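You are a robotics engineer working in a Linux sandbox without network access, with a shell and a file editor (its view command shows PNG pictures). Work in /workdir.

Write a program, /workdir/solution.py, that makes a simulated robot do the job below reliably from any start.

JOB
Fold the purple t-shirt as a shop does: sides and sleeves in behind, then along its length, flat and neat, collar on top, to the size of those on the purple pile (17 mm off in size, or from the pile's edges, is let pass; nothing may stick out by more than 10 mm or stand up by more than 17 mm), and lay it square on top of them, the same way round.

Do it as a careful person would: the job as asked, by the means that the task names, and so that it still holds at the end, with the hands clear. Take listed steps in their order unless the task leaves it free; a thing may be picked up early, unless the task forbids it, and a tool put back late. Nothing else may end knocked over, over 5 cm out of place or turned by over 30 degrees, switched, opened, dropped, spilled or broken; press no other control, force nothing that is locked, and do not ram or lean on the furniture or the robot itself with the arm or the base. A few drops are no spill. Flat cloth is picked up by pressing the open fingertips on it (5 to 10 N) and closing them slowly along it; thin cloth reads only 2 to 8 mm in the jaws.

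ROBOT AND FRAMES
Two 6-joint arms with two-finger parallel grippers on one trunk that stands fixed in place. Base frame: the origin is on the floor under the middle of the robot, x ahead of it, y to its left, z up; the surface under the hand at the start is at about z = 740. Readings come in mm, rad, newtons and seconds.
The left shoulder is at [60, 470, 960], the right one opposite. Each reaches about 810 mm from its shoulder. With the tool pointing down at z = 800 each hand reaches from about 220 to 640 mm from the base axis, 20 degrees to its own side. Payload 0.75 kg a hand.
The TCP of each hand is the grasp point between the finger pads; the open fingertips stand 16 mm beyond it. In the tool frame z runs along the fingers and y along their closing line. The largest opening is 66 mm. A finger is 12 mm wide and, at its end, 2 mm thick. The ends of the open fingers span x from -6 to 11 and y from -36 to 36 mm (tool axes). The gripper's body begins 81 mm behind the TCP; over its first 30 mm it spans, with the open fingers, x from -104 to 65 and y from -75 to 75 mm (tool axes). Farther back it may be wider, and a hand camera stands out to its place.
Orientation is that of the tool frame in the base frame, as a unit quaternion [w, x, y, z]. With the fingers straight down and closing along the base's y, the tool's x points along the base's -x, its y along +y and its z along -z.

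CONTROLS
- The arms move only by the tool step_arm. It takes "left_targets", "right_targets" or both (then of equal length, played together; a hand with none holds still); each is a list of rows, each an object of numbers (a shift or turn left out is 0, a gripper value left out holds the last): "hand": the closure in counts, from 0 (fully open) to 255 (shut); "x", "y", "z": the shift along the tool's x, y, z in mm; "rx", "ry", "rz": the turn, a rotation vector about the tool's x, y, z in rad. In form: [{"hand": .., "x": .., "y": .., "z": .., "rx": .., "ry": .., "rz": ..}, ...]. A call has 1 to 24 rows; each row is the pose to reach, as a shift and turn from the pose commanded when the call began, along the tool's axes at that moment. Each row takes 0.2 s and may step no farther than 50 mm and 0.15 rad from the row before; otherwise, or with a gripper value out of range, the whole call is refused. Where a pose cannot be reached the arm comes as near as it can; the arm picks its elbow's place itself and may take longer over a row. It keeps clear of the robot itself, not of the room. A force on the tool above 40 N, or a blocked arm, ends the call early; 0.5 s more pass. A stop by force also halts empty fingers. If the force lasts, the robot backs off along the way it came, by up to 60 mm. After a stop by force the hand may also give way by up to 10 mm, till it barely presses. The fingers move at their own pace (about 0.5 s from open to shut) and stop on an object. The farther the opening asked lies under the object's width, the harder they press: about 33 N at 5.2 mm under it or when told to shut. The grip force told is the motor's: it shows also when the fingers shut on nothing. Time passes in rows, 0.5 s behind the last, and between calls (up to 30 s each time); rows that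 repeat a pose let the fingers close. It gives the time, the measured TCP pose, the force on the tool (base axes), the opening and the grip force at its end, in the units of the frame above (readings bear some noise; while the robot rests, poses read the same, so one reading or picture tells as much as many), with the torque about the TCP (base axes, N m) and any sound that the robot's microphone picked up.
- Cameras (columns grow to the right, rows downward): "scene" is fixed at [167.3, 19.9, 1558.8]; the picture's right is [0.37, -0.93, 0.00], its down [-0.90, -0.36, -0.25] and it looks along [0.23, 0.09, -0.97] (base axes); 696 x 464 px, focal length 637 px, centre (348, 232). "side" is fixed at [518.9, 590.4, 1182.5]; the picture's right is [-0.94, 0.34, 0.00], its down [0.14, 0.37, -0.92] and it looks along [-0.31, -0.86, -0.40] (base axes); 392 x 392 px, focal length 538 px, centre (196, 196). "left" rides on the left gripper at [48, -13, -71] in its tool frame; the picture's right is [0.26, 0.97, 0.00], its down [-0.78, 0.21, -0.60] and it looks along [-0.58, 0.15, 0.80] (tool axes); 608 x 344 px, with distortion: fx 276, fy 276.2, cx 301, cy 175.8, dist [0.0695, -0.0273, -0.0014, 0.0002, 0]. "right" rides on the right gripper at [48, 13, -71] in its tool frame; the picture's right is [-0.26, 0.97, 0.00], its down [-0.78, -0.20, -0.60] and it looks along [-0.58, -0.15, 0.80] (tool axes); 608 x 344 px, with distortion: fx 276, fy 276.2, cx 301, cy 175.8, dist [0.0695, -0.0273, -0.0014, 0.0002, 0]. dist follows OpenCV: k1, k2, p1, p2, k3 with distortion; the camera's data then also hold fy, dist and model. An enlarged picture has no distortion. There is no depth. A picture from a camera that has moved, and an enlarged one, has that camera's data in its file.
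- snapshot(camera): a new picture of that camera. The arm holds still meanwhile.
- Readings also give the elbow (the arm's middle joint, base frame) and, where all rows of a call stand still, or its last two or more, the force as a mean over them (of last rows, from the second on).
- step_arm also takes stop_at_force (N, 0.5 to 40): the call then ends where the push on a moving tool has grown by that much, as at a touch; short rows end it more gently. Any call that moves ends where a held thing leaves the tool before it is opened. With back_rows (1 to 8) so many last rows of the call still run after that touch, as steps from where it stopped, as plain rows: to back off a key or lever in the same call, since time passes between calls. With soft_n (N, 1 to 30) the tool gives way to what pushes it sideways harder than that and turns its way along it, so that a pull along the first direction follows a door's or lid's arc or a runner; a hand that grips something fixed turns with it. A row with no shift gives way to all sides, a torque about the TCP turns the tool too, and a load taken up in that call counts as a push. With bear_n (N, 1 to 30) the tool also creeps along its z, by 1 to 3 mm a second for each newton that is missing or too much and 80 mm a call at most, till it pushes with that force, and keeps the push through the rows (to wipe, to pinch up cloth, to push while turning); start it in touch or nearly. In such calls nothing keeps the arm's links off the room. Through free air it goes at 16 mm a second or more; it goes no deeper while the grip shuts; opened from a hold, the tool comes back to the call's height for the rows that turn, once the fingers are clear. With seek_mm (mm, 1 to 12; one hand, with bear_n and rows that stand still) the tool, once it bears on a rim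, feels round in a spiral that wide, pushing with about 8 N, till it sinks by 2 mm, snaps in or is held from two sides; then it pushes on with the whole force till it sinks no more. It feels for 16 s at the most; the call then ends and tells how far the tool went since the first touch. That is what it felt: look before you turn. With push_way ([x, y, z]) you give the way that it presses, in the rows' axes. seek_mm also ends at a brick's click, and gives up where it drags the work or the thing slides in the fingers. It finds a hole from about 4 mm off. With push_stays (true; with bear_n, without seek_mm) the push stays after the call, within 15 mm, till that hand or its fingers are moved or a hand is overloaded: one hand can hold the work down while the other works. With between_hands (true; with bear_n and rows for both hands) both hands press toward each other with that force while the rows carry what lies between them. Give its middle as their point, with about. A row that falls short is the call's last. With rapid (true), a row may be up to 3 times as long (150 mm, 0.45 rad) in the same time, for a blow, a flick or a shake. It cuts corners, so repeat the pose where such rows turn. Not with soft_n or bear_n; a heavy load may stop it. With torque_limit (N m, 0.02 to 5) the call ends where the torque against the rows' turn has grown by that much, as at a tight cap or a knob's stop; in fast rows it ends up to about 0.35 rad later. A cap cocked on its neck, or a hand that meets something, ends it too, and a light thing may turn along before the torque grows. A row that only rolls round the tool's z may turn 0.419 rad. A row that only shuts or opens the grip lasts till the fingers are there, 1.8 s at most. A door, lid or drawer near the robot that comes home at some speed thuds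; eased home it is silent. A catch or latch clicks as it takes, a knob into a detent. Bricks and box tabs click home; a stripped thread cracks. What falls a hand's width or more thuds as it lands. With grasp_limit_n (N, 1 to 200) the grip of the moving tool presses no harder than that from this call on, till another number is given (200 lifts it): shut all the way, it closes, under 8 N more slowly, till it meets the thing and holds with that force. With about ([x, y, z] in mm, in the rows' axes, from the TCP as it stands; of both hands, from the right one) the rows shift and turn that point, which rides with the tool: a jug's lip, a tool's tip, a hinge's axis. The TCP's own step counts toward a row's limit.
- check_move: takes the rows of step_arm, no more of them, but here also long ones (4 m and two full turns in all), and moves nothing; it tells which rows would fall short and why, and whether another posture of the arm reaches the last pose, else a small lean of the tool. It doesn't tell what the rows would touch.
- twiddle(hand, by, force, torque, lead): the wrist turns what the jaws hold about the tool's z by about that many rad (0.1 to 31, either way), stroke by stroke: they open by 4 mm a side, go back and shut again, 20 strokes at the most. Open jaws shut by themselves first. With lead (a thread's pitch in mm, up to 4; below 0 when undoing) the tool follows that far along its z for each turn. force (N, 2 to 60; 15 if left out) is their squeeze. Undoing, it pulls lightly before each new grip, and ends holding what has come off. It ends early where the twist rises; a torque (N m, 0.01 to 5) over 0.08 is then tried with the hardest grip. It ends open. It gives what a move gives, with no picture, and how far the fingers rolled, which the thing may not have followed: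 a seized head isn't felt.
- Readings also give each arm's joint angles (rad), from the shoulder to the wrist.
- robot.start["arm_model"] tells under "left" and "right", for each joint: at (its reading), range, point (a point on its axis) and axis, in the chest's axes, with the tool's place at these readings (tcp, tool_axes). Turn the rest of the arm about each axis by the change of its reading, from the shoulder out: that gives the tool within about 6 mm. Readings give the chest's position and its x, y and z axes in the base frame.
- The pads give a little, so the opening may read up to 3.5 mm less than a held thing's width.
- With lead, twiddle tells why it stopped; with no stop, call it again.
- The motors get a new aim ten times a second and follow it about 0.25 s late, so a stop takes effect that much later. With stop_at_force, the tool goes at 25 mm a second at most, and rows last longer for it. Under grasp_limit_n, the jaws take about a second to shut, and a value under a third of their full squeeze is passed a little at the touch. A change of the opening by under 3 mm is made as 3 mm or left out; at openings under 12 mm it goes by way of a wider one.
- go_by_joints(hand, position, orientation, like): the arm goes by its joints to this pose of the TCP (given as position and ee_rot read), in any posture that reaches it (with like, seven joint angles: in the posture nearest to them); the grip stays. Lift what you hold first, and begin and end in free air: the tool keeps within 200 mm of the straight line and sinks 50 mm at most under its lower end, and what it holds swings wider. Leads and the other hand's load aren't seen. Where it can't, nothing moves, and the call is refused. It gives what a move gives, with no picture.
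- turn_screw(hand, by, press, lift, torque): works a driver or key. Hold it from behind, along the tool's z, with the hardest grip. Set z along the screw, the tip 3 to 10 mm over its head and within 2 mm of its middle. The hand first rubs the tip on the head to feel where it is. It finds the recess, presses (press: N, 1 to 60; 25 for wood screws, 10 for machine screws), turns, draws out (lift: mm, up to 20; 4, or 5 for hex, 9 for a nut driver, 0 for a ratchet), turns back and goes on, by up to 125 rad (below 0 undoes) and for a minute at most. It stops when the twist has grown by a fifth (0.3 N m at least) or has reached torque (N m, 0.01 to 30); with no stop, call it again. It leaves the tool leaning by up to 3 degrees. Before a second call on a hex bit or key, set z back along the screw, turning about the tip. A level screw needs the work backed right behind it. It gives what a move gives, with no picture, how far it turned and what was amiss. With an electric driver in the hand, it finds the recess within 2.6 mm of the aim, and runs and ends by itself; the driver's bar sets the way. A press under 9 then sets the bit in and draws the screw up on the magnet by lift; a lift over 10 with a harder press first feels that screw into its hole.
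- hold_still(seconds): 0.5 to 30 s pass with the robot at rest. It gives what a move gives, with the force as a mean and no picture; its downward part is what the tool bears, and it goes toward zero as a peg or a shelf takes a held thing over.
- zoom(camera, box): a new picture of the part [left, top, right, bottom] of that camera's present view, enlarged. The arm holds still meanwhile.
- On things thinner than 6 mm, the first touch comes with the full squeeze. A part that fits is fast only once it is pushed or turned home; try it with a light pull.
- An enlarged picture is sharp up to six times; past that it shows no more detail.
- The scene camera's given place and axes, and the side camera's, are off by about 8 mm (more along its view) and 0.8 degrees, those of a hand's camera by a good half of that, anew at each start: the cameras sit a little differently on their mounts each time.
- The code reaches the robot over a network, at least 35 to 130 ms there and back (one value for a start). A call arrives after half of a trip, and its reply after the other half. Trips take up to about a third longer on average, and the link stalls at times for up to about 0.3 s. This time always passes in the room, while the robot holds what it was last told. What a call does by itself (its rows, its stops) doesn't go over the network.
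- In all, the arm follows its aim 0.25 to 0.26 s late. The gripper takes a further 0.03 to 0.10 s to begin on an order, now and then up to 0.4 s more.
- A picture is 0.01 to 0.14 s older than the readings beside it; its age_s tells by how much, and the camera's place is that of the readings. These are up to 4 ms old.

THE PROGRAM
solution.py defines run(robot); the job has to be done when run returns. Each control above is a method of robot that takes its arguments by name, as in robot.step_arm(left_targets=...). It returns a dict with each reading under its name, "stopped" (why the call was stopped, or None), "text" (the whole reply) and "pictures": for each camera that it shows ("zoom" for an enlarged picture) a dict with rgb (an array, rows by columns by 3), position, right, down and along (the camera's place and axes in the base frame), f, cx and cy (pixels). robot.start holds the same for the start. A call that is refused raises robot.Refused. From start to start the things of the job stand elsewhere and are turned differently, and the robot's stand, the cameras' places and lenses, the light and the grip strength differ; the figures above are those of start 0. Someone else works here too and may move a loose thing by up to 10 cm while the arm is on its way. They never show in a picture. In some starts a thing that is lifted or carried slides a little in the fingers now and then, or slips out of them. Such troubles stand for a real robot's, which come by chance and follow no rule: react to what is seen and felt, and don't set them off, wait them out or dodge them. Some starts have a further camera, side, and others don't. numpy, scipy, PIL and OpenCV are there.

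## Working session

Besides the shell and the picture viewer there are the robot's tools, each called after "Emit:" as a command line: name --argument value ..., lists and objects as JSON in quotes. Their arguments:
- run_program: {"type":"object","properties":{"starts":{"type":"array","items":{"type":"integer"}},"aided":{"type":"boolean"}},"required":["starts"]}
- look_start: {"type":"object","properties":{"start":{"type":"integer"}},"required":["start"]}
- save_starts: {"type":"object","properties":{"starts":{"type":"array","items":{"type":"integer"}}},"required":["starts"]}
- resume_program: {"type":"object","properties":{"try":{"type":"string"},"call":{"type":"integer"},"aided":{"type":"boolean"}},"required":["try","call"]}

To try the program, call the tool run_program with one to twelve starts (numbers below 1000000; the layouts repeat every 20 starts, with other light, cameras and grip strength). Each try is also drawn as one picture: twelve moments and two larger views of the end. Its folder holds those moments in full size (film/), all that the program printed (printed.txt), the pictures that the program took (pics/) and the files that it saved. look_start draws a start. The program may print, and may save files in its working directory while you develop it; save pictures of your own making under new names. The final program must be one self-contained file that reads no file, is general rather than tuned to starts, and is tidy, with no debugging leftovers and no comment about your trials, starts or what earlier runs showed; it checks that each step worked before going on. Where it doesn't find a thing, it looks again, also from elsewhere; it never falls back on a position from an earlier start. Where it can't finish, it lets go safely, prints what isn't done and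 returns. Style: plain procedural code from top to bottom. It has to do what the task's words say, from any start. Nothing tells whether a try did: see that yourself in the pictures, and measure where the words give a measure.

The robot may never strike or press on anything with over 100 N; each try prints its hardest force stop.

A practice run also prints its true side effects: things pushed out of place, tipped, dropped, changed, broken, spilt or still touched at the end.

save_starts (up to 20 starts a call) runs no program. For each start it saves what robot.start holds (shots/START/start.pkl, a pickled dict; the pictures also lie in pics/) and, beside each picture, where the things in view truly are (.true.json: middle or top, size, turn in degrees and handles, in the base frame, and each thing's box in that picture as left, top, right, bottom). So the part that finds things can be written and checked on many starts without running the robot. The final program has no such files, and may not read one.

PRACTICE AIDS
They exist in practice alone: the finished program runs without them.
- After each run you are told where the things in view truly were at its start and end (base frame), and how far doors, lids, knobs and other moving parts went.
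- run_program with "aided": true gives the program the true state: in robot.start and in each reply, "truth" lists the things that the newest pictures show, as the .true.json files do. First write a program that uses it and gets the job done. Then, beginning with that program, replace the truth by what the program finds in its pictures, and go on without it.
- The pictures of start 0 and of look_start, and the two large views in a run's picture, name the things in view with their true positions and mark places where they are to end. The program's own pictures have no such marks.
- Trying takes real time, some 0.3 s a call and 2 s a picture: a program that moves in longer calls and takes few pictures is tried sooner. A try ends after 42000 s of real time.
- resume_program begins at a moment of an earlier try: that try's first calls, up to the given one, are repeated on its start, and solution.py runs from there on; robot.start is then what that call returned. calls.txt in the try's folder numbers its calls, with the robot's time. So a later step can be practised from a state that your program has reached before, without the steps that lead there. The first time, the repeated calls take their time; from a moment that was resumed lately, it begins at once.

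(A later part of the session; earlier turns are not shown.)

```bash
cd /workdir && sed -n 1,420p solution.py
```

```text
"""Folds the purple t-shirt as a shop does and lays it on the purple pile.

The shirt lies back up. Both hands fold its sides in and its hem to the collar; then one hand scoops it up
and turns it over onto the pile. Lengths are in mm and angles in degrees, in the base frame unless a frame is named.
"""
import cv2
import numpy as np
from scipy.optimize import least_squares
from scipy.spatial import cKDTree
from scipy.spatial.transform import Rotation as Rot

HANDS = ("left", "right")
SHOULDER = {"left": np.array([60.0, 470, 960]), "right": np.array([60.0, -470, 960])}
SIGN = {"left": 1, "right": -1}
TABLE = 741.0
TIP = 16.0      # the fingertips stand this far beyond the TCP
WRIST = 216.0   # the wrist joint lies this far behind the fingertips

# Half outline of the shirt in its own frame: x from the hem to the collar, y from its middle.
HALF_SHIRT = np.array([(0, 166.5), (264, 166.5), (249, 204.5), (338, 260.5), (346, 252), (396, 172),
                       (439, 66), (450.5, 53), (440.5, 37.5), (434, 10), (434, 0)], float)
SHIRT = np.vstack([HALF_SHIRT, (HALF_SHIRT[::-1] * [1, -1])[1:]])
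HEM_CORNER, SLEEVE_CORNER = HALF_SHIRT[0], HALF_SHIRT[3]
SHOULDER_X, COLLAR_X = 429.0, 448.0
PURPLE = np.array([114.0, 86, 142])


class Failed(Exception):
    """A step that could not be done."""


# ---------------------------------------------------------------- plane geometry

def unit(azimuth):
    return np.array([np.cos(np.radians(azimuth)), np.sin(np.radians(azimuth))])


def bearing(v):
    return np.degrees(np.arctan2(v[1], v[0]))


def to_base(frame, points):
    """Points of a plane frame (x, y, degrees) in the base frame."""
    return np.asarray(points, float) @ np.array([unit(frame[2]), unit(frame[2] + 90)]) + frame[:2]


def to_frame(frame, points):
    return (np.asarray(points, float) - frame[:2]) @ np.array([unit(frame[2]), unit(frame[2] + 90)]).T


def outline_distance(points, polygon):
    """Signed distance of each point from the nearest side of a closed polygon."""
    sides = np.roll(polygon, -1, 0) - polygon
    rel = points[:, None] - polygon
    along = np.clip((rel * sides).sum(-1) / (sides * sides).sum(-1), 0, 1)
    rel = rel - along[..., None] * sides
    dist = np.linalg.norm(rel, axis=-1)
    i, k = np.arange(len(points)), dist.argmin(1)
    return dist[i, k] * np.sign(sides[k, 0] * rel[i, k, 1] - sides[k, 1] * rel[i, k, 0])


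def fit_line(u, v, slope_weight=30.0):
    """Robust line v(u) as polynomial coefficients; a short stretch is taken as nearly level."""
    middle = np.median(u)
    keep = slice(None, None, max(1, len(u) // 80))
    fit = least_squares(lambda c: np.r_[c[0] * (u[keep] - middle) + c[1] - v[keep], slope_weight * c[0]],
                        [0, np.median(v)], loss="soft_l1", f_scale=1.5, x_scale=[0.01, 1]).x
    return np.array([fit[0], fit[1] - fit[0] * middle])



# ---------------------------------------------------------------- pictures

def lens(pic):
    matrix = np.array([[pic["f"], 0, pic["cx"]], [0, pic.get("fy", pic["f"]), pic["cy"]], [0, 0, 1.0]])
    return matrix, np.array(pic.get("dist", np.zeros(5)), float)


def project(pic, points, place, axes):
    local = (np.array(points, float).reshape(-1, 3) - place) @ axes
    return cv2.projectPoints(local, np.zeros(3), np.zeros(3), *lens(pic))[0].reshape(-1, 2)


def on_plane(pic, pixels, z):
    """Where the pixels' rays meet the level plane at height z (x, y)."""
    if len(pixels) == 0:
        return np.zeros((0, 2))
    flat = cv2.undistortPoints(np.array(pixels, float).reshape(-1, 1, 2), *lens(pic)).reshape(-1, 2)
    rays, place = np.c_[flat, np.ones(len(flat))] @ pic["axes"].T, pic["place"]
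    return place[:2] + rays[:, :2] * ((z - place[2]) / np.minimum(rays[:, 2], -1e-3))[:, None]


def colour_masks(pic, darkest=40):
    """Masks of the purple cloth and of the wooden top. The cloth's colour tells the picture's colour cast."""
    rgb = cv2.GaussianBlur(pic["rgb"], (0, 0), 0.8).astype(np.float32) + 4
    r, g, b = np.moveaxis(rgb, 2, 0)
    purple = (np.log(b / g) > 0.17) & (r > g) & (b > 45)
    if purple.sum() > 500:
        cast = np.median(rgb[purple], 0) / PURPLE
        r, g, b = np.moveaxis(rgb * cast.mean() / cast, 2, 0)
    wood = (np.log(r / b) > np.where(r > 70, 0.15, 0.3)) & (np.log(g / b) > np.where(r > 110, 0.02, 0.08))
    wood &= r > darkest
    return cv2.morphologyEx(purple.astype(np.uint8), cv2.MORPH_OPEN, np.ones((3, 3))), wood.astype(np.uint8)


def on_table_border(px, wood, shadow):
    """Those pixels that border on the table, or on a shadow so many pixels wide, and not on the picture's rim."""
    inside = np.all((px > 2) & (px < np.array(wood.shape[::-1]) - 3), axis=1)
    return px[inside & (cv2.dilate(wood, np.ones((2 * shadow + 1,) * 2))[px[:, 1], px[:, 0]] > 0)]


def edge_pixels(pic):
    """Pixels of the cloth's outline; where an arm hides it, they are left out."""
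    purple, wood = colour_masks(pic)
    contours = cv2.findContours(purple, cv2.RETR_EXTERNAL, cv2.CHAIN_APPROX_NONE)[0]
    contours = [c.reshape(-1, 2) for c in contours if cv2.contourArea(c) > 150]
    return on_table_border(np.vstack(contours), wood, 3) if contours else np.zeros((0, 2))


def edge_points(pic, z=TABLE + 1):
    return on_plane(pic, edge_pixels(pic), z)


def top_map(pic, z, cell=5.0):
    """Grid over the table: +1 cloth, -1 wood, 0 unseen. Index (i, j) lies at origin + cell * (i, j)."""
    origin = np.array([-100.0, -600.0])
    total = np.zeros((int(1100 / cell), int(1500 / cell)), np.float32)
    purple, wood = colour_masks(pic)
    pixels = np.argwhere(np.ones_like(purple))[:, ::-1]
    index = np.round((on_plane(pic, pixels, z) - origin) / cell).astype(int)
    ok = np.all((index >= 0) & (index < total.shape), axis=1)
    np.add.at(total, tuple(index[ok].T), (purple.astype(np.float32) - wood).ravel()[ok])
    return np.sign(total), origin, cell


def search_shape(pic, polygon, z, turns, around=None):
    """Coarse frame (x, y, degrees) in which the polygon covers most cloth and least wood, anywhere or near a place."""
    grid, origin, cell = top_map(pic, z)
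    if around is not None:
        grid[np.linalg.norm(origin + cell * np.moveaxis(np.indices(grid.shape), 0, 2) - around, axis=2) > 260] = -1
    grid[grid < 0] = -2
    best = (-np.inf, None)
    for turn in turns:
        corners = to_base([0, 0, turn], polygon) / cell
        low = np.floor(corners.min(0))
        stamp = np.zeros(np.ceil(corners.max(0) - low).astype(int) + 1, np.float32)
        cv2.fillPoly(stamp, [np.round(corners - low).astype(np.int32)[:, ::-1]], 1.0)
        score = cv2.matchTemplate(grid, stamp, cv2.TM_CCORR) / stamp.sum()
        at = np.unravel_index(score.argmax(), score.shape)
        if score[at] > best[0]:
            best = (score[at], np.r_[origin + cell * (at - low), turn])
    return best[1]


def fit_shape(points, polygon, frame, part=None, gates=(40, 18, 8)):
    """Refines the frame so that the polygon lies on the edge points (those in the given part of it).
    Returns the frame, or None where too little of the outline is seen."""
    guess = frame = np.array(frame, float)
    for gate in gates:
        local = to_frame(frame, points)
        near = np.abs(outline_distance(local, polygon)) < gate if len(points) else np.zeros(0, bool)
        if part is not None:
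            near &= part(local)
        if near.sum() < 60:
            return None
        used = points[near][::max(1, near.sum() // 200)]
        frame = frame + least_squares(
            lambda step: np.r_[outline_distance(to_frame(frame + step, used), polygon), 0.05 * (frame + step - guess)],
            np.zeros(3), loss="soft_l1", f_scale=2.0).x
    return frame


def corner_near(points, expected, direction, radius=45):
    """The edge point farthest along the azimuth near the expected corner; None if there is no edge."""
    points = points[np.linalg.norm(points - expected, axis=1) < radius]
    if len(points) < 10:
        return None
    reach = points @ unit(direction)
    return points[reach > reach.max() - 2].mean(0)


def side_line(points, frame, side, span, band=(55, 135)):
    """Line |y|(x), in the frame, of the edge on that side (+1 left, -1 right) within span; None if unseen."""
    x, y = (to_frame(frame, points) * [1, side]).T
    near = (x > span[0]) & (x < span[1]) & (y > band[0]) & (y < band[1])
    return fit_line(x[near], y[near]) if near.sum() >= 25 else None


def middle_line(points, frame, span):
    """The frame moved onto the middle between the two side edges, and the half width as a line; None if unseen."""
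    for band in ((55, 135), (70, 118)):
        left, right = (side_line(points, frame, side, span, band) for side in (1, -1))
        if left is None or right is None:
            return None
        slope, offset = (left - right) / 2
        frame = np.r_[to_base(frame, [0, offset]), frame[2] + np.degrees(slope)]
    return frame, (left + right) / 2


def end_of(points, frame, span, across, percentile=50):
    """Place along the frame's x of the edge within span, judged where |y| is within across; None if unseen."""
    x, y = to_frame(frame, points).T
    near = (x > span[0]) & (x < span[1]) & (np.abs(y) >= across[0]) & (np.abs(y) < across[1])
    return np.percentile(x[near], percentile) if near.sum() >= 12 else None


def collar_of(points, frame, expected, slack=35):
    """Place along the frame's x of the collar's tips, from as much of the neck and the shoulders as is seen."""
    x, y = to_frame(frame, points).T
    tips = x + COLLAR_X - np.interp(np.abs(y), HALF_SHIRT[:4:-1, 1], HALF_SHIRT[:4:-1, 0])
    near = (np.abs(y) < 78) & (np.abs(tips - expected) < slack)
    return np.median(tips[near]) if near.sum() >= 12 else None


def shade_of(pic):
    """A measure that is low on the grippers, which are darker and greyer than the cloth and the wood."""
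    rgb = cv2.GaussianBlur(pic["rgb"], (0, 0), 0.8).astype(np.float32)
    return 2 * np.ptp(rgb, axis=2) + rgb.max(2)


def fingertip_in(pic, expected, pointing, radius=48):
    """Where the picture shows the tip of a finger that points along the azimuth; None if there is none.
    It is looked for around the expected point, at that height."""
    frame = np.r_[expected[:2], pointing]
    local = np.moveaxis(np.indices((2 * radius, 2 * radius)), 0, 2).reshape(-1, 2) - radius
    pixels = project(pic, np.c_[to_base(frame, local), np.full(len(local), expected[2])], pic["place"], pic["axes"])
    pixels = pixels.reshape(2 * radius, 2 * radius, 2).astype(np.float32)
    window = cv2.remap(shade_of(pic), pixels, None, cv2.INTER_LINEAR)
    finger, ground = np.percentile(window[:radius // 2], 12), np.percentile(window[-radius // 2:], 30)
    dark = cv2.morphologyEx((window < 0.55 * finger + 0.45 * ground).astype(np.uint8), cv2.MORPH_OPEN, np.ones((4, 4)))
    count, labels, stats, _ = cv2.connectedComponentsWithStats(dark)
    if count < 2 or finger > 0.75 * ground:
        return None
    points = np.argwhere(labels == 1 + stats[1:, 4].argmax()) - radius
    end = points[:, 0].max()
    return to_base(frame, [end, points[points[:, 0] > end - 12, 1].mean()]) if end < radius - 3 else None


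# ---------------------------------------------------------------- moving the arms

AIM = {}     # per hand: the commanded fingertip point, tool rotation and opening
NOW = {}     # the latest readings
MOUNT = {}   # per hand: its camera's place in the tool frame
SCENE = {}   # the scene camera's calibrated place and axes


class Slipped(Failed):
    """The cloth left the jaws."""


def tool_pose(hand):
    """Measured fingertip point and tool rotation."""
    axes = Rot.from_quat(np.roll(NOW[hand + "_ee_rot"], -1)).as_matrix()
    return np.array(NOW[hand + "_position"], float) + TIP * axes[:, 2], axes


def tip_of(hand):
    return tool_pose(hand)[0]


def facing(closing=90.0, tilt=0.0, toward=0.0, roll=0.0, side=1):
    """Tool rotation: jaws closing along an azimuth, fingers leaning by tilt toward an azimuth, then
    rolled about their own axis (degrees). With side -1 it is the mirror image in the base's x-z plane."""
    upright = Rot.from_euler("z", closing - 90, degrees=True).as_matrix() @ np.diag([-1.0, 1, -1])
    lean = Rot.from_rotvec(np.r_[unit(toward - 90), 0] * np.radians(tilt)).as_matrix()
    mirror = np.diag([1.0, side, 1])
    return mirror @ lean @ upright @ Rot.from_euler("z", roll, degrees=True).as_matrix() @ mirror


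def blend(a, b, share):
    return a @ Rot.from_rotvec(Rot.from_matrix(a.T @ b).as_rotvec() * share).as_matrix()


def stretch(hand, tip, axes):
    """Distance of the wrist from the shoulder."""
    return np.linalg.norm(np.array(tip, float) - WRIST * axes[:, 2] - SHOULDER[hand])


def leaning(hand, tip, closing, toward, least=0, side=1, limit=571):
    """The rotation with the least tilt toward the azimuth that reaches the point in comfort."""
    for tilt in range(least, 50):
        axes = facing(closing, tilt, toward, side=side)
        if stretch(hand, tip, axes) < limit:
            break
    return axes


def give(hand, point):
    """Millimetres by which the soft arm yields to one newton there."""
    return (np.linalg.norm(np.array(point[:2]) - SHOULDER[hand][:2]) / 560) ** 2 / 0.9


def plan_rows(ways, step, turn_step):
    """Rows of poses from the commanded ones through the ways, for the hands named in them."""
    last = {hand: AIM[hand] for hand in HANDS if any(hand in way for way in ways)}
    rows = []
    for way in ways:
        goal, count = {}, way.get("rows", 1)
        for hand, pose in last.items():
            asked = list(way.get(hand, ())) + [None] * 3
            goal[hand] = [old if new is None else new for old, new in zip(pose, asked)]
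            goal[hand][0] = np.array(goal[hand][0], float)
            turn = Rot.from_matrix(pose[1].T @ goal[hand][1]).magnitude()
            count = max(count, np.linalg.norm(goal[hand][0] - pose[0]) / step, turn / turn_step)
        count = int(np.ceil(count))
        for share in np.arange(1, count + 1) / count:
            rows.append({hand: [pose[0] + share * (goal[hand][0] - pose[0]),
                                blend(pose[1], goal[hand][1], share), goal[hand][2]] for hand, pose in last.items()})
        last = goal
    return rows


def as_target(hand, pose):
    tip, axes, _ = AIM[hand]
    shift = axes.T @ ((pose[0] - TIP * pose[1][:, 2]) - (tip - TIP * axes[:, 2]))
    turn = Rot.from_matrix(axes.T @ pose[1]).as_rotvec()
    return dict(zip(("x", "y", "z", "rx", "ry", "rz"), map(float, np.r_[shift, turn])),
                hand=int(round(255 * (1 - pose[2] / 66))))


def nearest_row(rows):
    def distance(row):
        return sum(np.linalg.norm(pose[0] - tip_of(hand))
                   + 100 * Rot.from_matrix(pose[1].T @ tool_pose(hand)[1]).magnitude() for hand, pose in row.items())
    return int(np.argmin([distance(row) for row in rows]))


def move(robot, *ways, step=40.0, retries=2, **options):
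    """Plays ways of the form {hand: (fingertip point, rotation, opening), "rows": least number of rows};
    what is left out or None stays as it is. Returns whether a touch ended it, where one was asked for."""
    turn_step = 0.44 if options.get("rapid") else 0.13
    rows = plan_rows(ways, step, turn_step)
    while rows:
        part, rows = rows[:24], rows[24:]
        reply = robot.step_arm(**{hand + "_targets": [as_target(hand, row[hand]) for row in part]
                                  for hand in part[0]}, **options)
        NOW.update(reply)
        if not reply["stopped"]:
            short = "out of reach" in reply["text"]
            AIM.update(part[nearest_row(part)] if short else part[-1])
            if short and max(np.linalg.norm(pose[0] - AIM[hand][0]) for hand, pose in part[-1].items()) > 25:
                raise Failed("a pose was out of reach")
            continue
        reached = nearest_row(part)
        if "as was asked" in reply["stopped"]:
            for hand, pose in part[reached].items():
                line = part[-1][hand][0] - AIM[hand][0]
                AIM[hand] = [pose[0] + line * (line @ (tip_of(hand) - pose[0])) / max(line @ line, 1), *pose[1:]]
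            return True
        for hand, pose in part[reached].items():
            AIM[hand] = [*tool_pose(hand), pose[2]]
        if "left the tool" in reply["stopped"] and not any(holds(hand) for hand in part[0]):
            raise Slipped("the cloth slipped out of the fingers")
        if retries == 0:
            raise Failed("an arm was stopped: " + reply["stopped"])
        retries -= 1
        rows = plan_rows(part[min(reached + 1, len(part) - 1):] + rows, step, turn_step)
    return False


def shifted(hands, shift):
    return {hand: (AIM[hand][0] + shift,) for hand in hands}


def make_up(robot, goals, weights=(1, 1, 0), tolerance=2.5):
    """Makes up for what the soft arms lack to the fingertip points."""
    lack = {hand: np.clip((goal - tip_of(hand)) * weights, -18, 18) for hand, goal in goals.items()}
    if max(np.linalg.norm(v) for v in lack.values()) > tolerance:
        move(robot, {hand: (AIM[hand][0] + v,) for hand, v in lack.items()}, step=15)


def withdraw(robot, hands=HANDS):
    """Takes the hands up and aside, out of the scene camera's view of the shirt."""
    ways = [{}, {}]
    for hand in hands:
        rest = np.array([280, 310 * SIGN[hand], 950.0])
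        tip = AIM[hand][0]
        ways[0][hand] = (np.r_[tip[:2] + 0.2 * (rest - tip)[:2], max(tip[2], 840)],)
        ways[1][hand] = (rest, facing(), 66)
    move(robot, *ways)


def stand_aside(robot, attempt):
    """Takes empty hands to another place, in case they hide something from the scene camera."""
    if all(AIM[hand][2] > 0 for hand in HANDS):
        move(robot, {hand: ([340, (400 + 60 * attempt) * SIGN[hand], 1000], facing()) for hand in HANDS})


def holds(hand):
    return AIM[hand][2] == 0 and NOW[hand + "_finger_gap"] > 0.7


def put_down(robot):
    """Lowers what the hands hold, opens them and takes them clear."""
    for hand in filter(holds, HANDS):
        tip = tip_of(hand)
        if tip[2] > 800:
            move(robot, {hand: ([max(tip[0], 250), *tip[1:]],)})
            move(robot, {hand: ([*AIM[hand][0][:2], 800],)}, step=10, stop_at_force=15)
    move(robot, {**{hand: (AIM[hand][0] + [0, 0, 10], None, max(AIM[hand][2], 30)) for hand in HANDS}, "rows": 3})
    withdraw(robot)


def with_retries(robot, step, *arguments):
    """Does a step. Where the cloth is missed or slips, the hands let go and begin it anew, with a new look."""
    for _ in range(2):
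        try:
            return step(robot, *arguments)
        except Slipped as trouble:
            print(f"Trying again: {trouble}.")
            put_down(robot)
    return step(robot, *arguments)


# ---------------------------------------------------------------- looking

def picture(robot, camera):
    """A new picture, with the camera's place and axes as far as they are calibrated."""
    pic = dict(robot.snapshot(camera=camera)["pictures"][camera])
    u, _, v = np.linalg.svd(np.array([pic["right"], pic["down"], pic["along"]], float).T)
```

```bash
cd /workdir && sed -n 420,800p solution.py
```

```text
    u, _, v = np.linalg.svd(np.array([pic["right"], pic["down"], pic["along"]], float).T)
    pic.update(place=np.array(pic["position"], float), axes=u @ v)
    if camera == "scene":
        pic.update(SCENE)
    elif camera in MOUNT:
        tip, axes = tool_pose(camera)
        pic["place"] = tip + axes @ (MOUNT[camera] - [0, 0, TIP])
    return pic


def scene_edges(robot, z):
    return edge_points(picture(robot, "scene"), z)


def calibrate_scene(pic, frame):
    """Finds the scene camera's height and lean from the outline of the flat shirt. Returns the shirt's frame."""
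    def camera(step):
        return dict(place=pic["place"] + [0, 0, step[0]],
                    axes=Rot.from_rotvec([*step[1:3], 0], degrees=True).as_matrix() @ pic["axes"])

    def misfit(step):
        points = to_frame(frame + step[3:], on_plane({**pic, **camera(step)}, pixels, TABLE + 1))
        return np.r_[outline_distance(points, SHIRT) + 0.8, step[:3] * [0.15, 2, 2]]

    pixels = edge_pixels(pic)
    pixels = pixels[np.abs(outline_distance(to_frame(frame, on_plane(pic, pixels, TABLE + 1)), SHIRT)) < 10]
    pixels = pixels[::max(1, len(pixels) // 300)]
    step = least_squares(misfit, np.zeros(6), loss="soft_l1").x
    SCENE.update(camera(step))
    return frame + step[3:]


def fingertip_corners(shade, hand):
    """Pixels of the four inner corners of the open fingertips, which are darker and greyer than all behind them."""
    shade = shade[:, ::SIGN[hand]]
    corners = []
    for (x0, x1, y0, y1), directions in (((130, 260, 50, 170), ((1, -1), (1, 0.27))),
                                         ((340, 470, 100, 230), ((-0.15, -1), (-1, -0.17)))):
        window = cv2.resize(np.ascontiguousarray(shade[y0:y1, x0:x1]), None, fx=4, fy=4, interpolation=cv2.INTER_CUBIC)
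        dark = (window <= np.mean(np.percentile(window, [8, 75]))).astype(np.uint8)
        _, labels, stats, _ = cv2.connectedComponentsWithStats(cv2.morphologyEx(dark, cv2.MORPH_OPEN, np.ones((5, 5))))
        finger = np.argwhere(labels == (1 + stats[1:, 4].argmax() if len(stats) > 1 else 0))[:, ::-1]
        for direction in directions:
            reach = finger @ direction / np.hypot(*direction)
            corners.append([x0, y0] + (finger[reach > reach.max() - 1.5].mean(0) - 1.5) / 4)
    corners = np.array(corners)
    if hand == "right":
        corners[:, 0] = shade.shape[1] - 1 - corners[:, 0]
    return corners


def calibrate_mount(hand, pics):
    """Finds the hand camera's place on its gripper from where it sees the open fingertips (last picture: now)."""
    axes = tool_pose(hand)[1].T @ pics[-1]["axes"]
    tips = np.array([[5.8, -33.1, TIP], [-3.8, -32.9, TIP], [5.8, 33.1, TIP], [-3.8, 32.9, TIP]]) * [1, SIGN[hand], 1]
    nominal = np.array([48, -13 * SIGN[hand], -71.0])
    shades = [shade_of(pic) for pic in pics]
    best, MOUNT[hand] = 4.0, nominal
    for shade in shades + [np.max(shades, 0), np.median(shades, 0)]:
        seen = fingertip_corners(shade, hand)
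        fit = least_squares(lambda place: (project(pics[-1], tips, place, axes) - seen).ravel(), nominal)
        if np.abs(fit.fun).max() < best and np.linalg.norm(fit.x - nominal) < 20:
            best, MOUNT[hand] = np.abs(fit.fun).max(), fit.x


def shirt_outline(creases):
    """Outline of the shirt with the sides folded at the creases {side: line |y|(x)}."""
    halves = []
    for side in (1, -1):
        half = HALF_SHIRT
        if side in creases:
            hem, shoulder = np.polyval(creases[side], [0, SHOULDER_X])
            shoulder_x = np.interp(shoulder, HALF_SHIRT[7:2:-1, 1], HALF_SHIRT[7:2:-1, 0])
            half = np.vstack([(0, hem), (shoulder_x, shoulder), HALF_SHIRT[7:]])
        halves.append(half * [1, side])
    return np.vstack([halves[0], halves[1][-2::-1]])


def locate_shirt(robot, creases, guess=None, part=None):
    """Frame of the shirt (the middle of its hem and the direction of its collar) and the edge points seen.
    The guess gives way where the outline fits clearly better elsewhere."""
    outline = shirt_outline(creases)
    for attempt in range(3):
        pic = picture(robot, "scene")
        points = edge_points(pic, TABLE + 2)
        frame, most = None, 0
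        for start in (guess, search_shape(pic, outline, TABLE + 2, range(-40, 41, 4))):
            fit = None if start is None else fit_shape(points, outline, start, part)
            count = 0 if fit is None else np.sum(np.abs(outline_distance(to_frame(fit, points), outline)) < 10)
            if count > 1.3 * most:
                frame, most = fit, count
        if frame is not None:
            return frame, points
        stand_aside(robot, attempt)
    raise Failed("the shirt was not found")


def shirt_corners(points, frame, side):
    """Corners of the hem and of the sleeve on that side, and whether each is wholly in view;
    one that is not is taken to be where the frame puts it."""
    corners, in_view = [], []
    for corner, direction in ((HEM_CORNER, 135), (SLEEVE_CORNER, 75)):
        expected, direction = to_base(frame, corner * [1, side]), frame[2] + side * direction
        seen = corner_near(points, expected, direction, 40)
        around = np.zeros((1, 2)) if seen is None else points[np.linalg.norm(points - seen, axis=1) < 24] - seen
        flanks = around @ unit(direction + 90)
        in_view.append(min(-flanks.min(), flanks.max()) > 9)
        corners.append(seen if in_view[-1] else expected)
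    return corners, in_view


def sleeve_corner_in(points, frame, side):
    """That sleeve's corner among the edge points, told from the pile's edges by its shape; None if it is not seen."""
    corner = SLEEVE_CORNER * [1, side]
    local = 3 * np.unique(np.round(to_frame(frame, points) / 3), axis=0)
    local = local[np.linalg.norm(local - corner, axis=1) < 120]
    if len(local) < 20:
        return None
    shifts = np.moveaxis(np.mgrid[-45:46:3, -45:46:3], 0, 2).reshape(-1, 2)
    shift = max(shifts, key=lambda s: np.sum(np.abs(outline_distance(local - s, SHIRT)) < 3))
    return corner_near(points, to_base(frame, corner + shift), frame[2] + 75 * side, 20)


def look_at_sleeves(robot, frame):
    """Per hand: where it sees the corner of the sleeve on its side from close by, or None."""
    pics = {hand: [robot.start["pictures"][hand], picture(robot, hand)] for hand in HANDS}
    for height in (850, 785):
        way = {}
        for hand, side in SIGN.items():
            tip = np.r_[to_base(frame, SLEEVE_CORNER * [1, side]) - [12, 8 * side], height]
            way[hand] = (tip, leaning(hand, tip, 90, -20, side=side))
        move(robot, way)
        for hand in HANDS:
            pics[hand].append(picture(robot, hand))
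    for hand in HANDS:
        calibrate_mount(hand, pics[hand])
    return {hand: sleeve_corner_in(edge_points(picture(robot, hand)), frame, side) for hand, side in SIGN.items()}


def survey(robot):
    """Finds the shirt and ties the scene camera to the hands. Returns the shirt's frame."""
    withdraw(robot)
    for _ in range(3):
        SCENE.clear()
        frame, _ = locate_shirt(robot, {})
        frame = calibrate_scene(picture(robot, "scene"), frame)
        found = look_at_sleeves(robot, frame)
        withdraw(robot)
        moved = np.linalg.norm(locate_shirt(robot, {}, frame)[0][:2] - frame[:2])
        if moved < 8 and all(corner is not None for corner in found.values()):
            break
    else:
        raise Failed("the hands did not find the sleeves")
    expected = to_base(frame, SLEEVE_CORNER * [[1, 1], [1, -1]])
    turn = np.clip(bearing(found["left"] - found["right"]) - bearing(expected[0] - expected[1]), -3, 3)
    tie = np.r_[sum(found.values()) / 2 - to_base([0, 0, turn], expected.mean(0)), turn]
    SCENE.update(place=np.r_[to_base(tie, SCENE["place"][:2]), SCENE["place"][2]],
                 axes=Rot.from_euler("z", turn, degrees=True).as_matrix() @ SCENE["axes"])
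    return np.r_[to_base(tie, frame[:2]), frame[2] + turn]


# ---------------------------------------------------------------- folding the sides in

HEM_X = 244.0        # nearest that an upright hand may come to the robot's trunk
PINCH_Y = 74.0       # a hem corner this far across is in reach of the other side's upright hand
FOLD_AT = {-1: (244.0, -33.0), 1: (250.0, 17.0)}   # where the middle of the hem lies while that side is folded


def slide(robot, hand, point, shift, closing):
    """Presses the open fingertips on the shirt and slides it over the table."""
    way = shift / np.linalg.norm(shift)
    far = max((point, point + shift), key=lambda p: np.linalg.norm(p - SHOULDER[hand][:2]))
    outward = bearing(far - SHOULDER[hand][:2])
    if np.linalg.norm(far - SHOULDER[hand][:2]) > 565:
        closing = outward + 90
    axes = leaning(hand, [*far, TABLE - 6], closing % 180, outward)
    move(robot, {hand: ([*point, 800], axes, 66)}, {hand: ([*point, 762],)},
         {hand: ([*point, TABLE + 3 - 8 * give(hand, point)],), "rows": 3})
    start = tip_of(hand)
    move(robot, shifted([hand], np.r_[shift + 18 * way, 0]), step=22)
    make_up(robot, {hand: start + np.r_[shift + 3 * way, 0]}, tolerance=7)
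    move(robot, shifted([hand], np.r_[-12 * way, 30]), shifted([hand], np.r_[-20 * way, 90]))
    withdraw(robot, [hand])


def pinch(robot, grips, thickness=0.7):
    """Pinches up the cloth at its edge: one fingertip on the cloth, the other on the table beside it.
    A grip has the place on the edge, the closing azimuth (outward), a depth, and functions that find the place
    among edge points and give the hand's rotation there. Returns how far from where it was expected each was found."""
    def middle(grip, place):
        return place + unit(grip["outward"]) * (5 - grip["depth"] / 2)

    def look_from_above(places, height):
        move(robot, *[{hand: ([*middle(g, places[hand]), z], g["axes"](places[hand]), 66) for hand, g in grips.items()}
                      for z in (height, 768)])
        found = {hand: g["find"](edge_points(picture(robot, hand))) for hand, g in grips.items()}
        if any(place is None for place in found.values()):
            raise Slipped("the shirt's edge was not where it seemed to be")
        return found

    offsets, found = {}, {hand: g["place"] for hand, g in grips.items()}
    for attempt in range(3):
        # A soft arm sinks when it moves sideways, so a large correction is made from higher up.
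        expected, found = found, look_from_above(found, 795 if attempt else 815)
        if max(np.linalg.norm(found[hand] - expected[hand]) for hand in grips) > 10:
            found = look_from_above(found, 800)
        offsets = {**{hand: found[hand] - g["place"] for hand, g in grips.items()}, **offsets}
        spots = {hand: middle(g, found[hand]) for hand, g in grips.items()}
        move(robot, {**{hand: ([*spots[hand], 756], None, g["depth"] + 10) for hand, g in grips.items()}, "rows": 3})
        soft = {hand: give(hand, spot) for hand, spot in spots.items()}
        move(robot, {**{hand: ([*(AIM[hand][0][:2] + spot - tip_of(hand)[:2]), TABLE + thickness - 11 * soft[hand]],)
                        for hand, spot in spots.items()}, "rows": 3})

        # The fingertips press by as much as the arm stays above its aim.
        lack = {hand: 4 + (8 + 2 * attempt) * soft[hand] - (tip_of(hand) - AIM[hand][0])[2] for hand in grips}
        lack = {hand: min(mm, 10) if mm > 0 else min(mm + 4, 0) for hand, mm in lack.items()}
        if max(map(abs, lack.values())) > 1.5:
            move(robot, {hand: (AIM[hand][0] - [0, 0, mm],) for hand, mm in lack.items()})
        move(robot, {**{hand: (AIM[hand][0] - np.r_[unit(g["outward"]) * (g["depth"] / 4 + 1.5), 0], None, 0)
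                        for hand, g in grips.items()}, "rows": 4}, {"rows": 2}, grasp_limit_n=30)
        grips = {hand: {**g, "depth": g["depth"] + 3} for hand, g in grips.items()
                 if NOW[hand + "_finger_gap"] < (0.7 if attempt else thickness)}
        if not grips:
            return offsets
        opened = {hand: (AIM[hand][0] + [0, 0, 10], None, g["depth"] + 10) for hand, g in grips.items()}
        move(robot, {**opened, "rows": 3}, shifted(grips, [0, 0, 45]))
    raise Slipped("a pinch came up empty")


def let_go(robot, hands, way):
    """Opens the jaws a little and takes them off the cloth, along the way and up."""
    near, far = {}, {}
    for hand in hands:
        tip, axes, _ = AIM[hand]
        near[hand] = (tip + np.r_[3 * way, 12], None, 24)
        clear = tip + np.r_[12 * way, 80]
        inward = (SHOULDER[hand] - clear) * [1, 1, 0]
        far[hand] = (clear + inward / np.linalg.norm(inward) * np.clip(stretch(hand, clear, axes) - 574, 0, 30),)
    move(robot, {**near, "rows": 2}, {**far, "rows": 3})


def bring_in_reach(robot, frame, creases, side):
    """Slides the shirt until the hand from the other side can pinch this side's hem corner.
    Returns the shirt's frame, the corners of its hem and sleeve on this side, and whether each is in view."""
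    for slides in range(4):
        frame, points = locate_shirt(robot, creases, frame)
        corners, in_view = shirt_corners(points, frame, side)
        shift = np.array([HEM_X, side * PINCH_Y]) - corners[0]
        if (-24 < shift[0] < 12 and -10 < side * shift[1] < 40) or slides == 3:
            return frame, corners, in_view
        shift = np.array([max(shift[0], min(shift[0] + 15, 0)), shift[1] - 5 * side * bool(creases)])

        # Cloth buckles when it is pushed, so the fingers pull on the part that leads.
        if creases:
            flap = to_base(frame, [225, side * (50 - np.polyval(creases[-side], 225))])
            slide(robot, HANDS[side > 0], flap, shift, 90 + frame[2])
        else:
            ahead = to_base(frame, [235, 0]) + 135 * unit(bearing(shift))
            slide(robot, HANDS[side > 0], ahead, shift, bearing(shift))
        frame = frame + [*shift, 0]


def flap_ways(lifts, shares):
    """Ways along arches; each lift has its two ends (fingertip points), the rotations there and a relative height."""
    ways = []
    for share in shares:
        done, way = (1 - np.cos(np.pi * share)) / 2, {}
        for hand, (start, end, first, last, height) in lifts.items():
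            span = np.linalg.norm((end - start)[:2])
            rise = min(height * span / 2 * np.sin(np.pi * share), 8 + 1.3 * span * done)
            way[hand] = (start + done * (end - start) + [0, 0, rise], blend(first, last, done))
        ways.append(way)
    return ways


def fold_side(robot, frame, creases, side, wanted):
    """Folds one side with its sleeve onto the back, along the wanted line |y|(x). The hand of that side
    takes the sleeve, the other one the hem. Returns the shirt's frame and the crease as they came out."""
    def beside_flap(points):
        return side * points[:, 1] < 55

    sleeve, hem = HANDS[::side]
    mirror = np.array([1, side])
    frame, corners, in_view = bring_in_reach(robot, frame, creases, side)
    turn = side * frame[2]
    grips = {hem: dict(place=corners[0], find=lambda points: corner_near(points, corners[0], side * (135 + turn)),
                       outward=side * (120 + turn), depth=25, axes=lambda _: facing(120 + turn, side=side)),
             sleeve: dict(place=corners[1], find=lambda points: corner_near(points, corners[1], side * (75 + turn)),
                          outward=side * (75 + turn), depth=16,
                          axes=lambda place: leaning(sleeve, [*place, 730], 75 + turn, turn - 15, side=side))}
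    offsets = pinch(robot, grips)
    offsets = {hem: offsets[hem] * in_view[0], sleeve: offsets[sleeve] * in_view[1]}
    held = {hem: HEM_CORNER - 23 * unit(120), sleeve: SLEEVE_CORNER - 14 * unit(75)}

    # Draw the shirt toward this side, from where both hands reach the whole way over.
    frame = np.array([FOLD_AT[side][0], FOLD_AT[side][1] - 7 * side, 1.1 * side])
    starts = {hand: np.r_[to_base(frame, held[hand] * mirror) + 0.7 * offsets[hand], 750] for hand in grips}
    starts[sleeve][0] += 6
    starts[hem][0] = max(starts[hem][0], FOLD_AT[side][0] + 7)
    first = {hem: leaning(hem, starts[hem], 95, 95, side=side), sleeve: facing(75, 22, 72, side=side)}
    move(robot, {hand: ([*tip_of(hand)[:2], 750],) for hand in grips},
         {hand: (starts[hand], first[hand]) for hand in grips}, step=28)
    make_up(robot, starts)
    if not all(holds(hand) for hand in grips):
        raise Slipped("the cloth slipped out of the fingers")
    frame, _ = locate_shirt(robot, creases, frame, beside_flap)

    # Each held point goes to its mirror image in the crease, with some spare for the cloth's slack.
    ends = {}
    for hand, spare, z in ((hem, 1, 759), (sleeve, 14, 764)) if creases else ((hem, -3, 759), (sleeve, 16.5, 760)):
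        x, y = held[hand]
        now = tip_of(hand)[:2]
        across = side * (2 * (np.polyval(wanted, x) + spare) - y) - to_frame(frame, now - 0.5 * offsets[hand])[1]
        ends[hand] = np.r_[now + across * unit(frame[2] + 90) + abs(across) * wanted[0] * 0.7 * unit(frame[2]), z]
    last = {hem: leaning(hem, ends[hem], 85, 93, least=25, side=side),
            sleeve: leaning(sleeve, ends[sleeve], 85, -32, least=15, side=side)}
    lifts = {hand: (starts[hand] - [0, 0, 4], ends[hand], first[hand], last[hand], height)
             for hand, height in ((hem, 0.85), (sleeve, 0.75))}
    ways = flap_ways(lifts, np.arange(13) / 12)
    move(robot, *ways[1:], step=30)
    if not all(holds(hand) for hand in grips):
        move(robot, *ways[-2::-1], step=30)
        raise Slipped("the cloth slipped out of the fingers")
    let_go(robot, grips, np.array([0, -side]))
    withdraw(robot)
    frame, points = locate_shirt(robot, creases, frame, beside_flap)
    crease = side_line(points, frame, side, (10, 420))
    if crease is None or abs(np.polyval(crease - wanted, 150)) > 25:
        raise Failed("a side did not stay folded")
    return frame, crease



# ---------------------------------------------------------------- folding it along its length

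STRIP = 439.0        # from the hem to the collar's tips, once the sides are folded in
HEM_DEPTH = 38.0     # how far the inner finger stands on the cloth when the hem is pinched
HEM_HELD = 29.0      # how far from the hem's edge the jaws then hold it
DRAWN_TO = 150.0     # the hem is drawn this near, over the robot's trunk, to bring the collar in reach


def hem_grip(frame, half, side):
    """A pinch on the hem, in the middle of that side's flap; the hand leans outward to make room for the other."""
    def find(points):
        edge = side_line(points, frame, side, (8, 70), (half - 24, half + 24))
        if edge is None:
            return None
        y = np.polyval(edge, 30) - 27
        x = end_of(points[side * to_frame(frame, points)[:, 1] > 0], frame, (-26, 26), (y - 14, y + 14))
        return None if x is None else to_base(frame, [x, side * y])

    closing = 150 + side * frame[2]
    return dict(place=to_base(frame, [0, side * (half - 27)]), find=find, outward=side * closing, depth=HEM_DEPTH,
                axes=lambda _: facing(closing, 30, closing + 90, side=side))


def hem_axes(turn, side, forward):
    """Rotation of a hand that carries the hem, its wrist tipped toward the collar by so many degrees."""
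    return (Rot.from_euler("yz", [forward, turn], degrees=True).as_matrix()
            @ facing(175, 30 + forward / 3, 265, side=side))


def locate_strip(robot, frame, creases):
    """Frame (the middle of the hem) and half width at the hem of the shirt with its sides folded in."""
    frame, points = locate_shirt(robot, creases, frame)
    seen = middle_line(points, frame, (30, 400))
    hem = seen and end_of(points, seen[0], (-40, 50), (0, 75))
    if hem is None:
        raise Failed("the sides do not lie folded in")
    frame, half = seen
    return np.r_[to_base(frame, [hem, 0]), frame[2]], np.polyval(half, 30)


def fold_length(robot, frame, creases, length, offset):
    """Takes the hem with both hands, draws the shirt closer and lays the hem behind the collar, offset to one side.
    Returns about where the packet lies: its middle and the direction of its collar."""
    frame, half = locate_strip(robot, frame, creases)
    offsets = pinch(robot, {hand: hem_grip(frame, half, side) for hand, side in SIGN.items()}, 3.0)
    held = {hand: to_frame(frame, tip_of(hand)[:2] - offsets[hand]) for hand in HANDS}
    short = np.clip(2 * (length + 12) - STRIP, 20, 55)
    free = (STRIP - short) / 2 + 4 - HEM_HELD
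```

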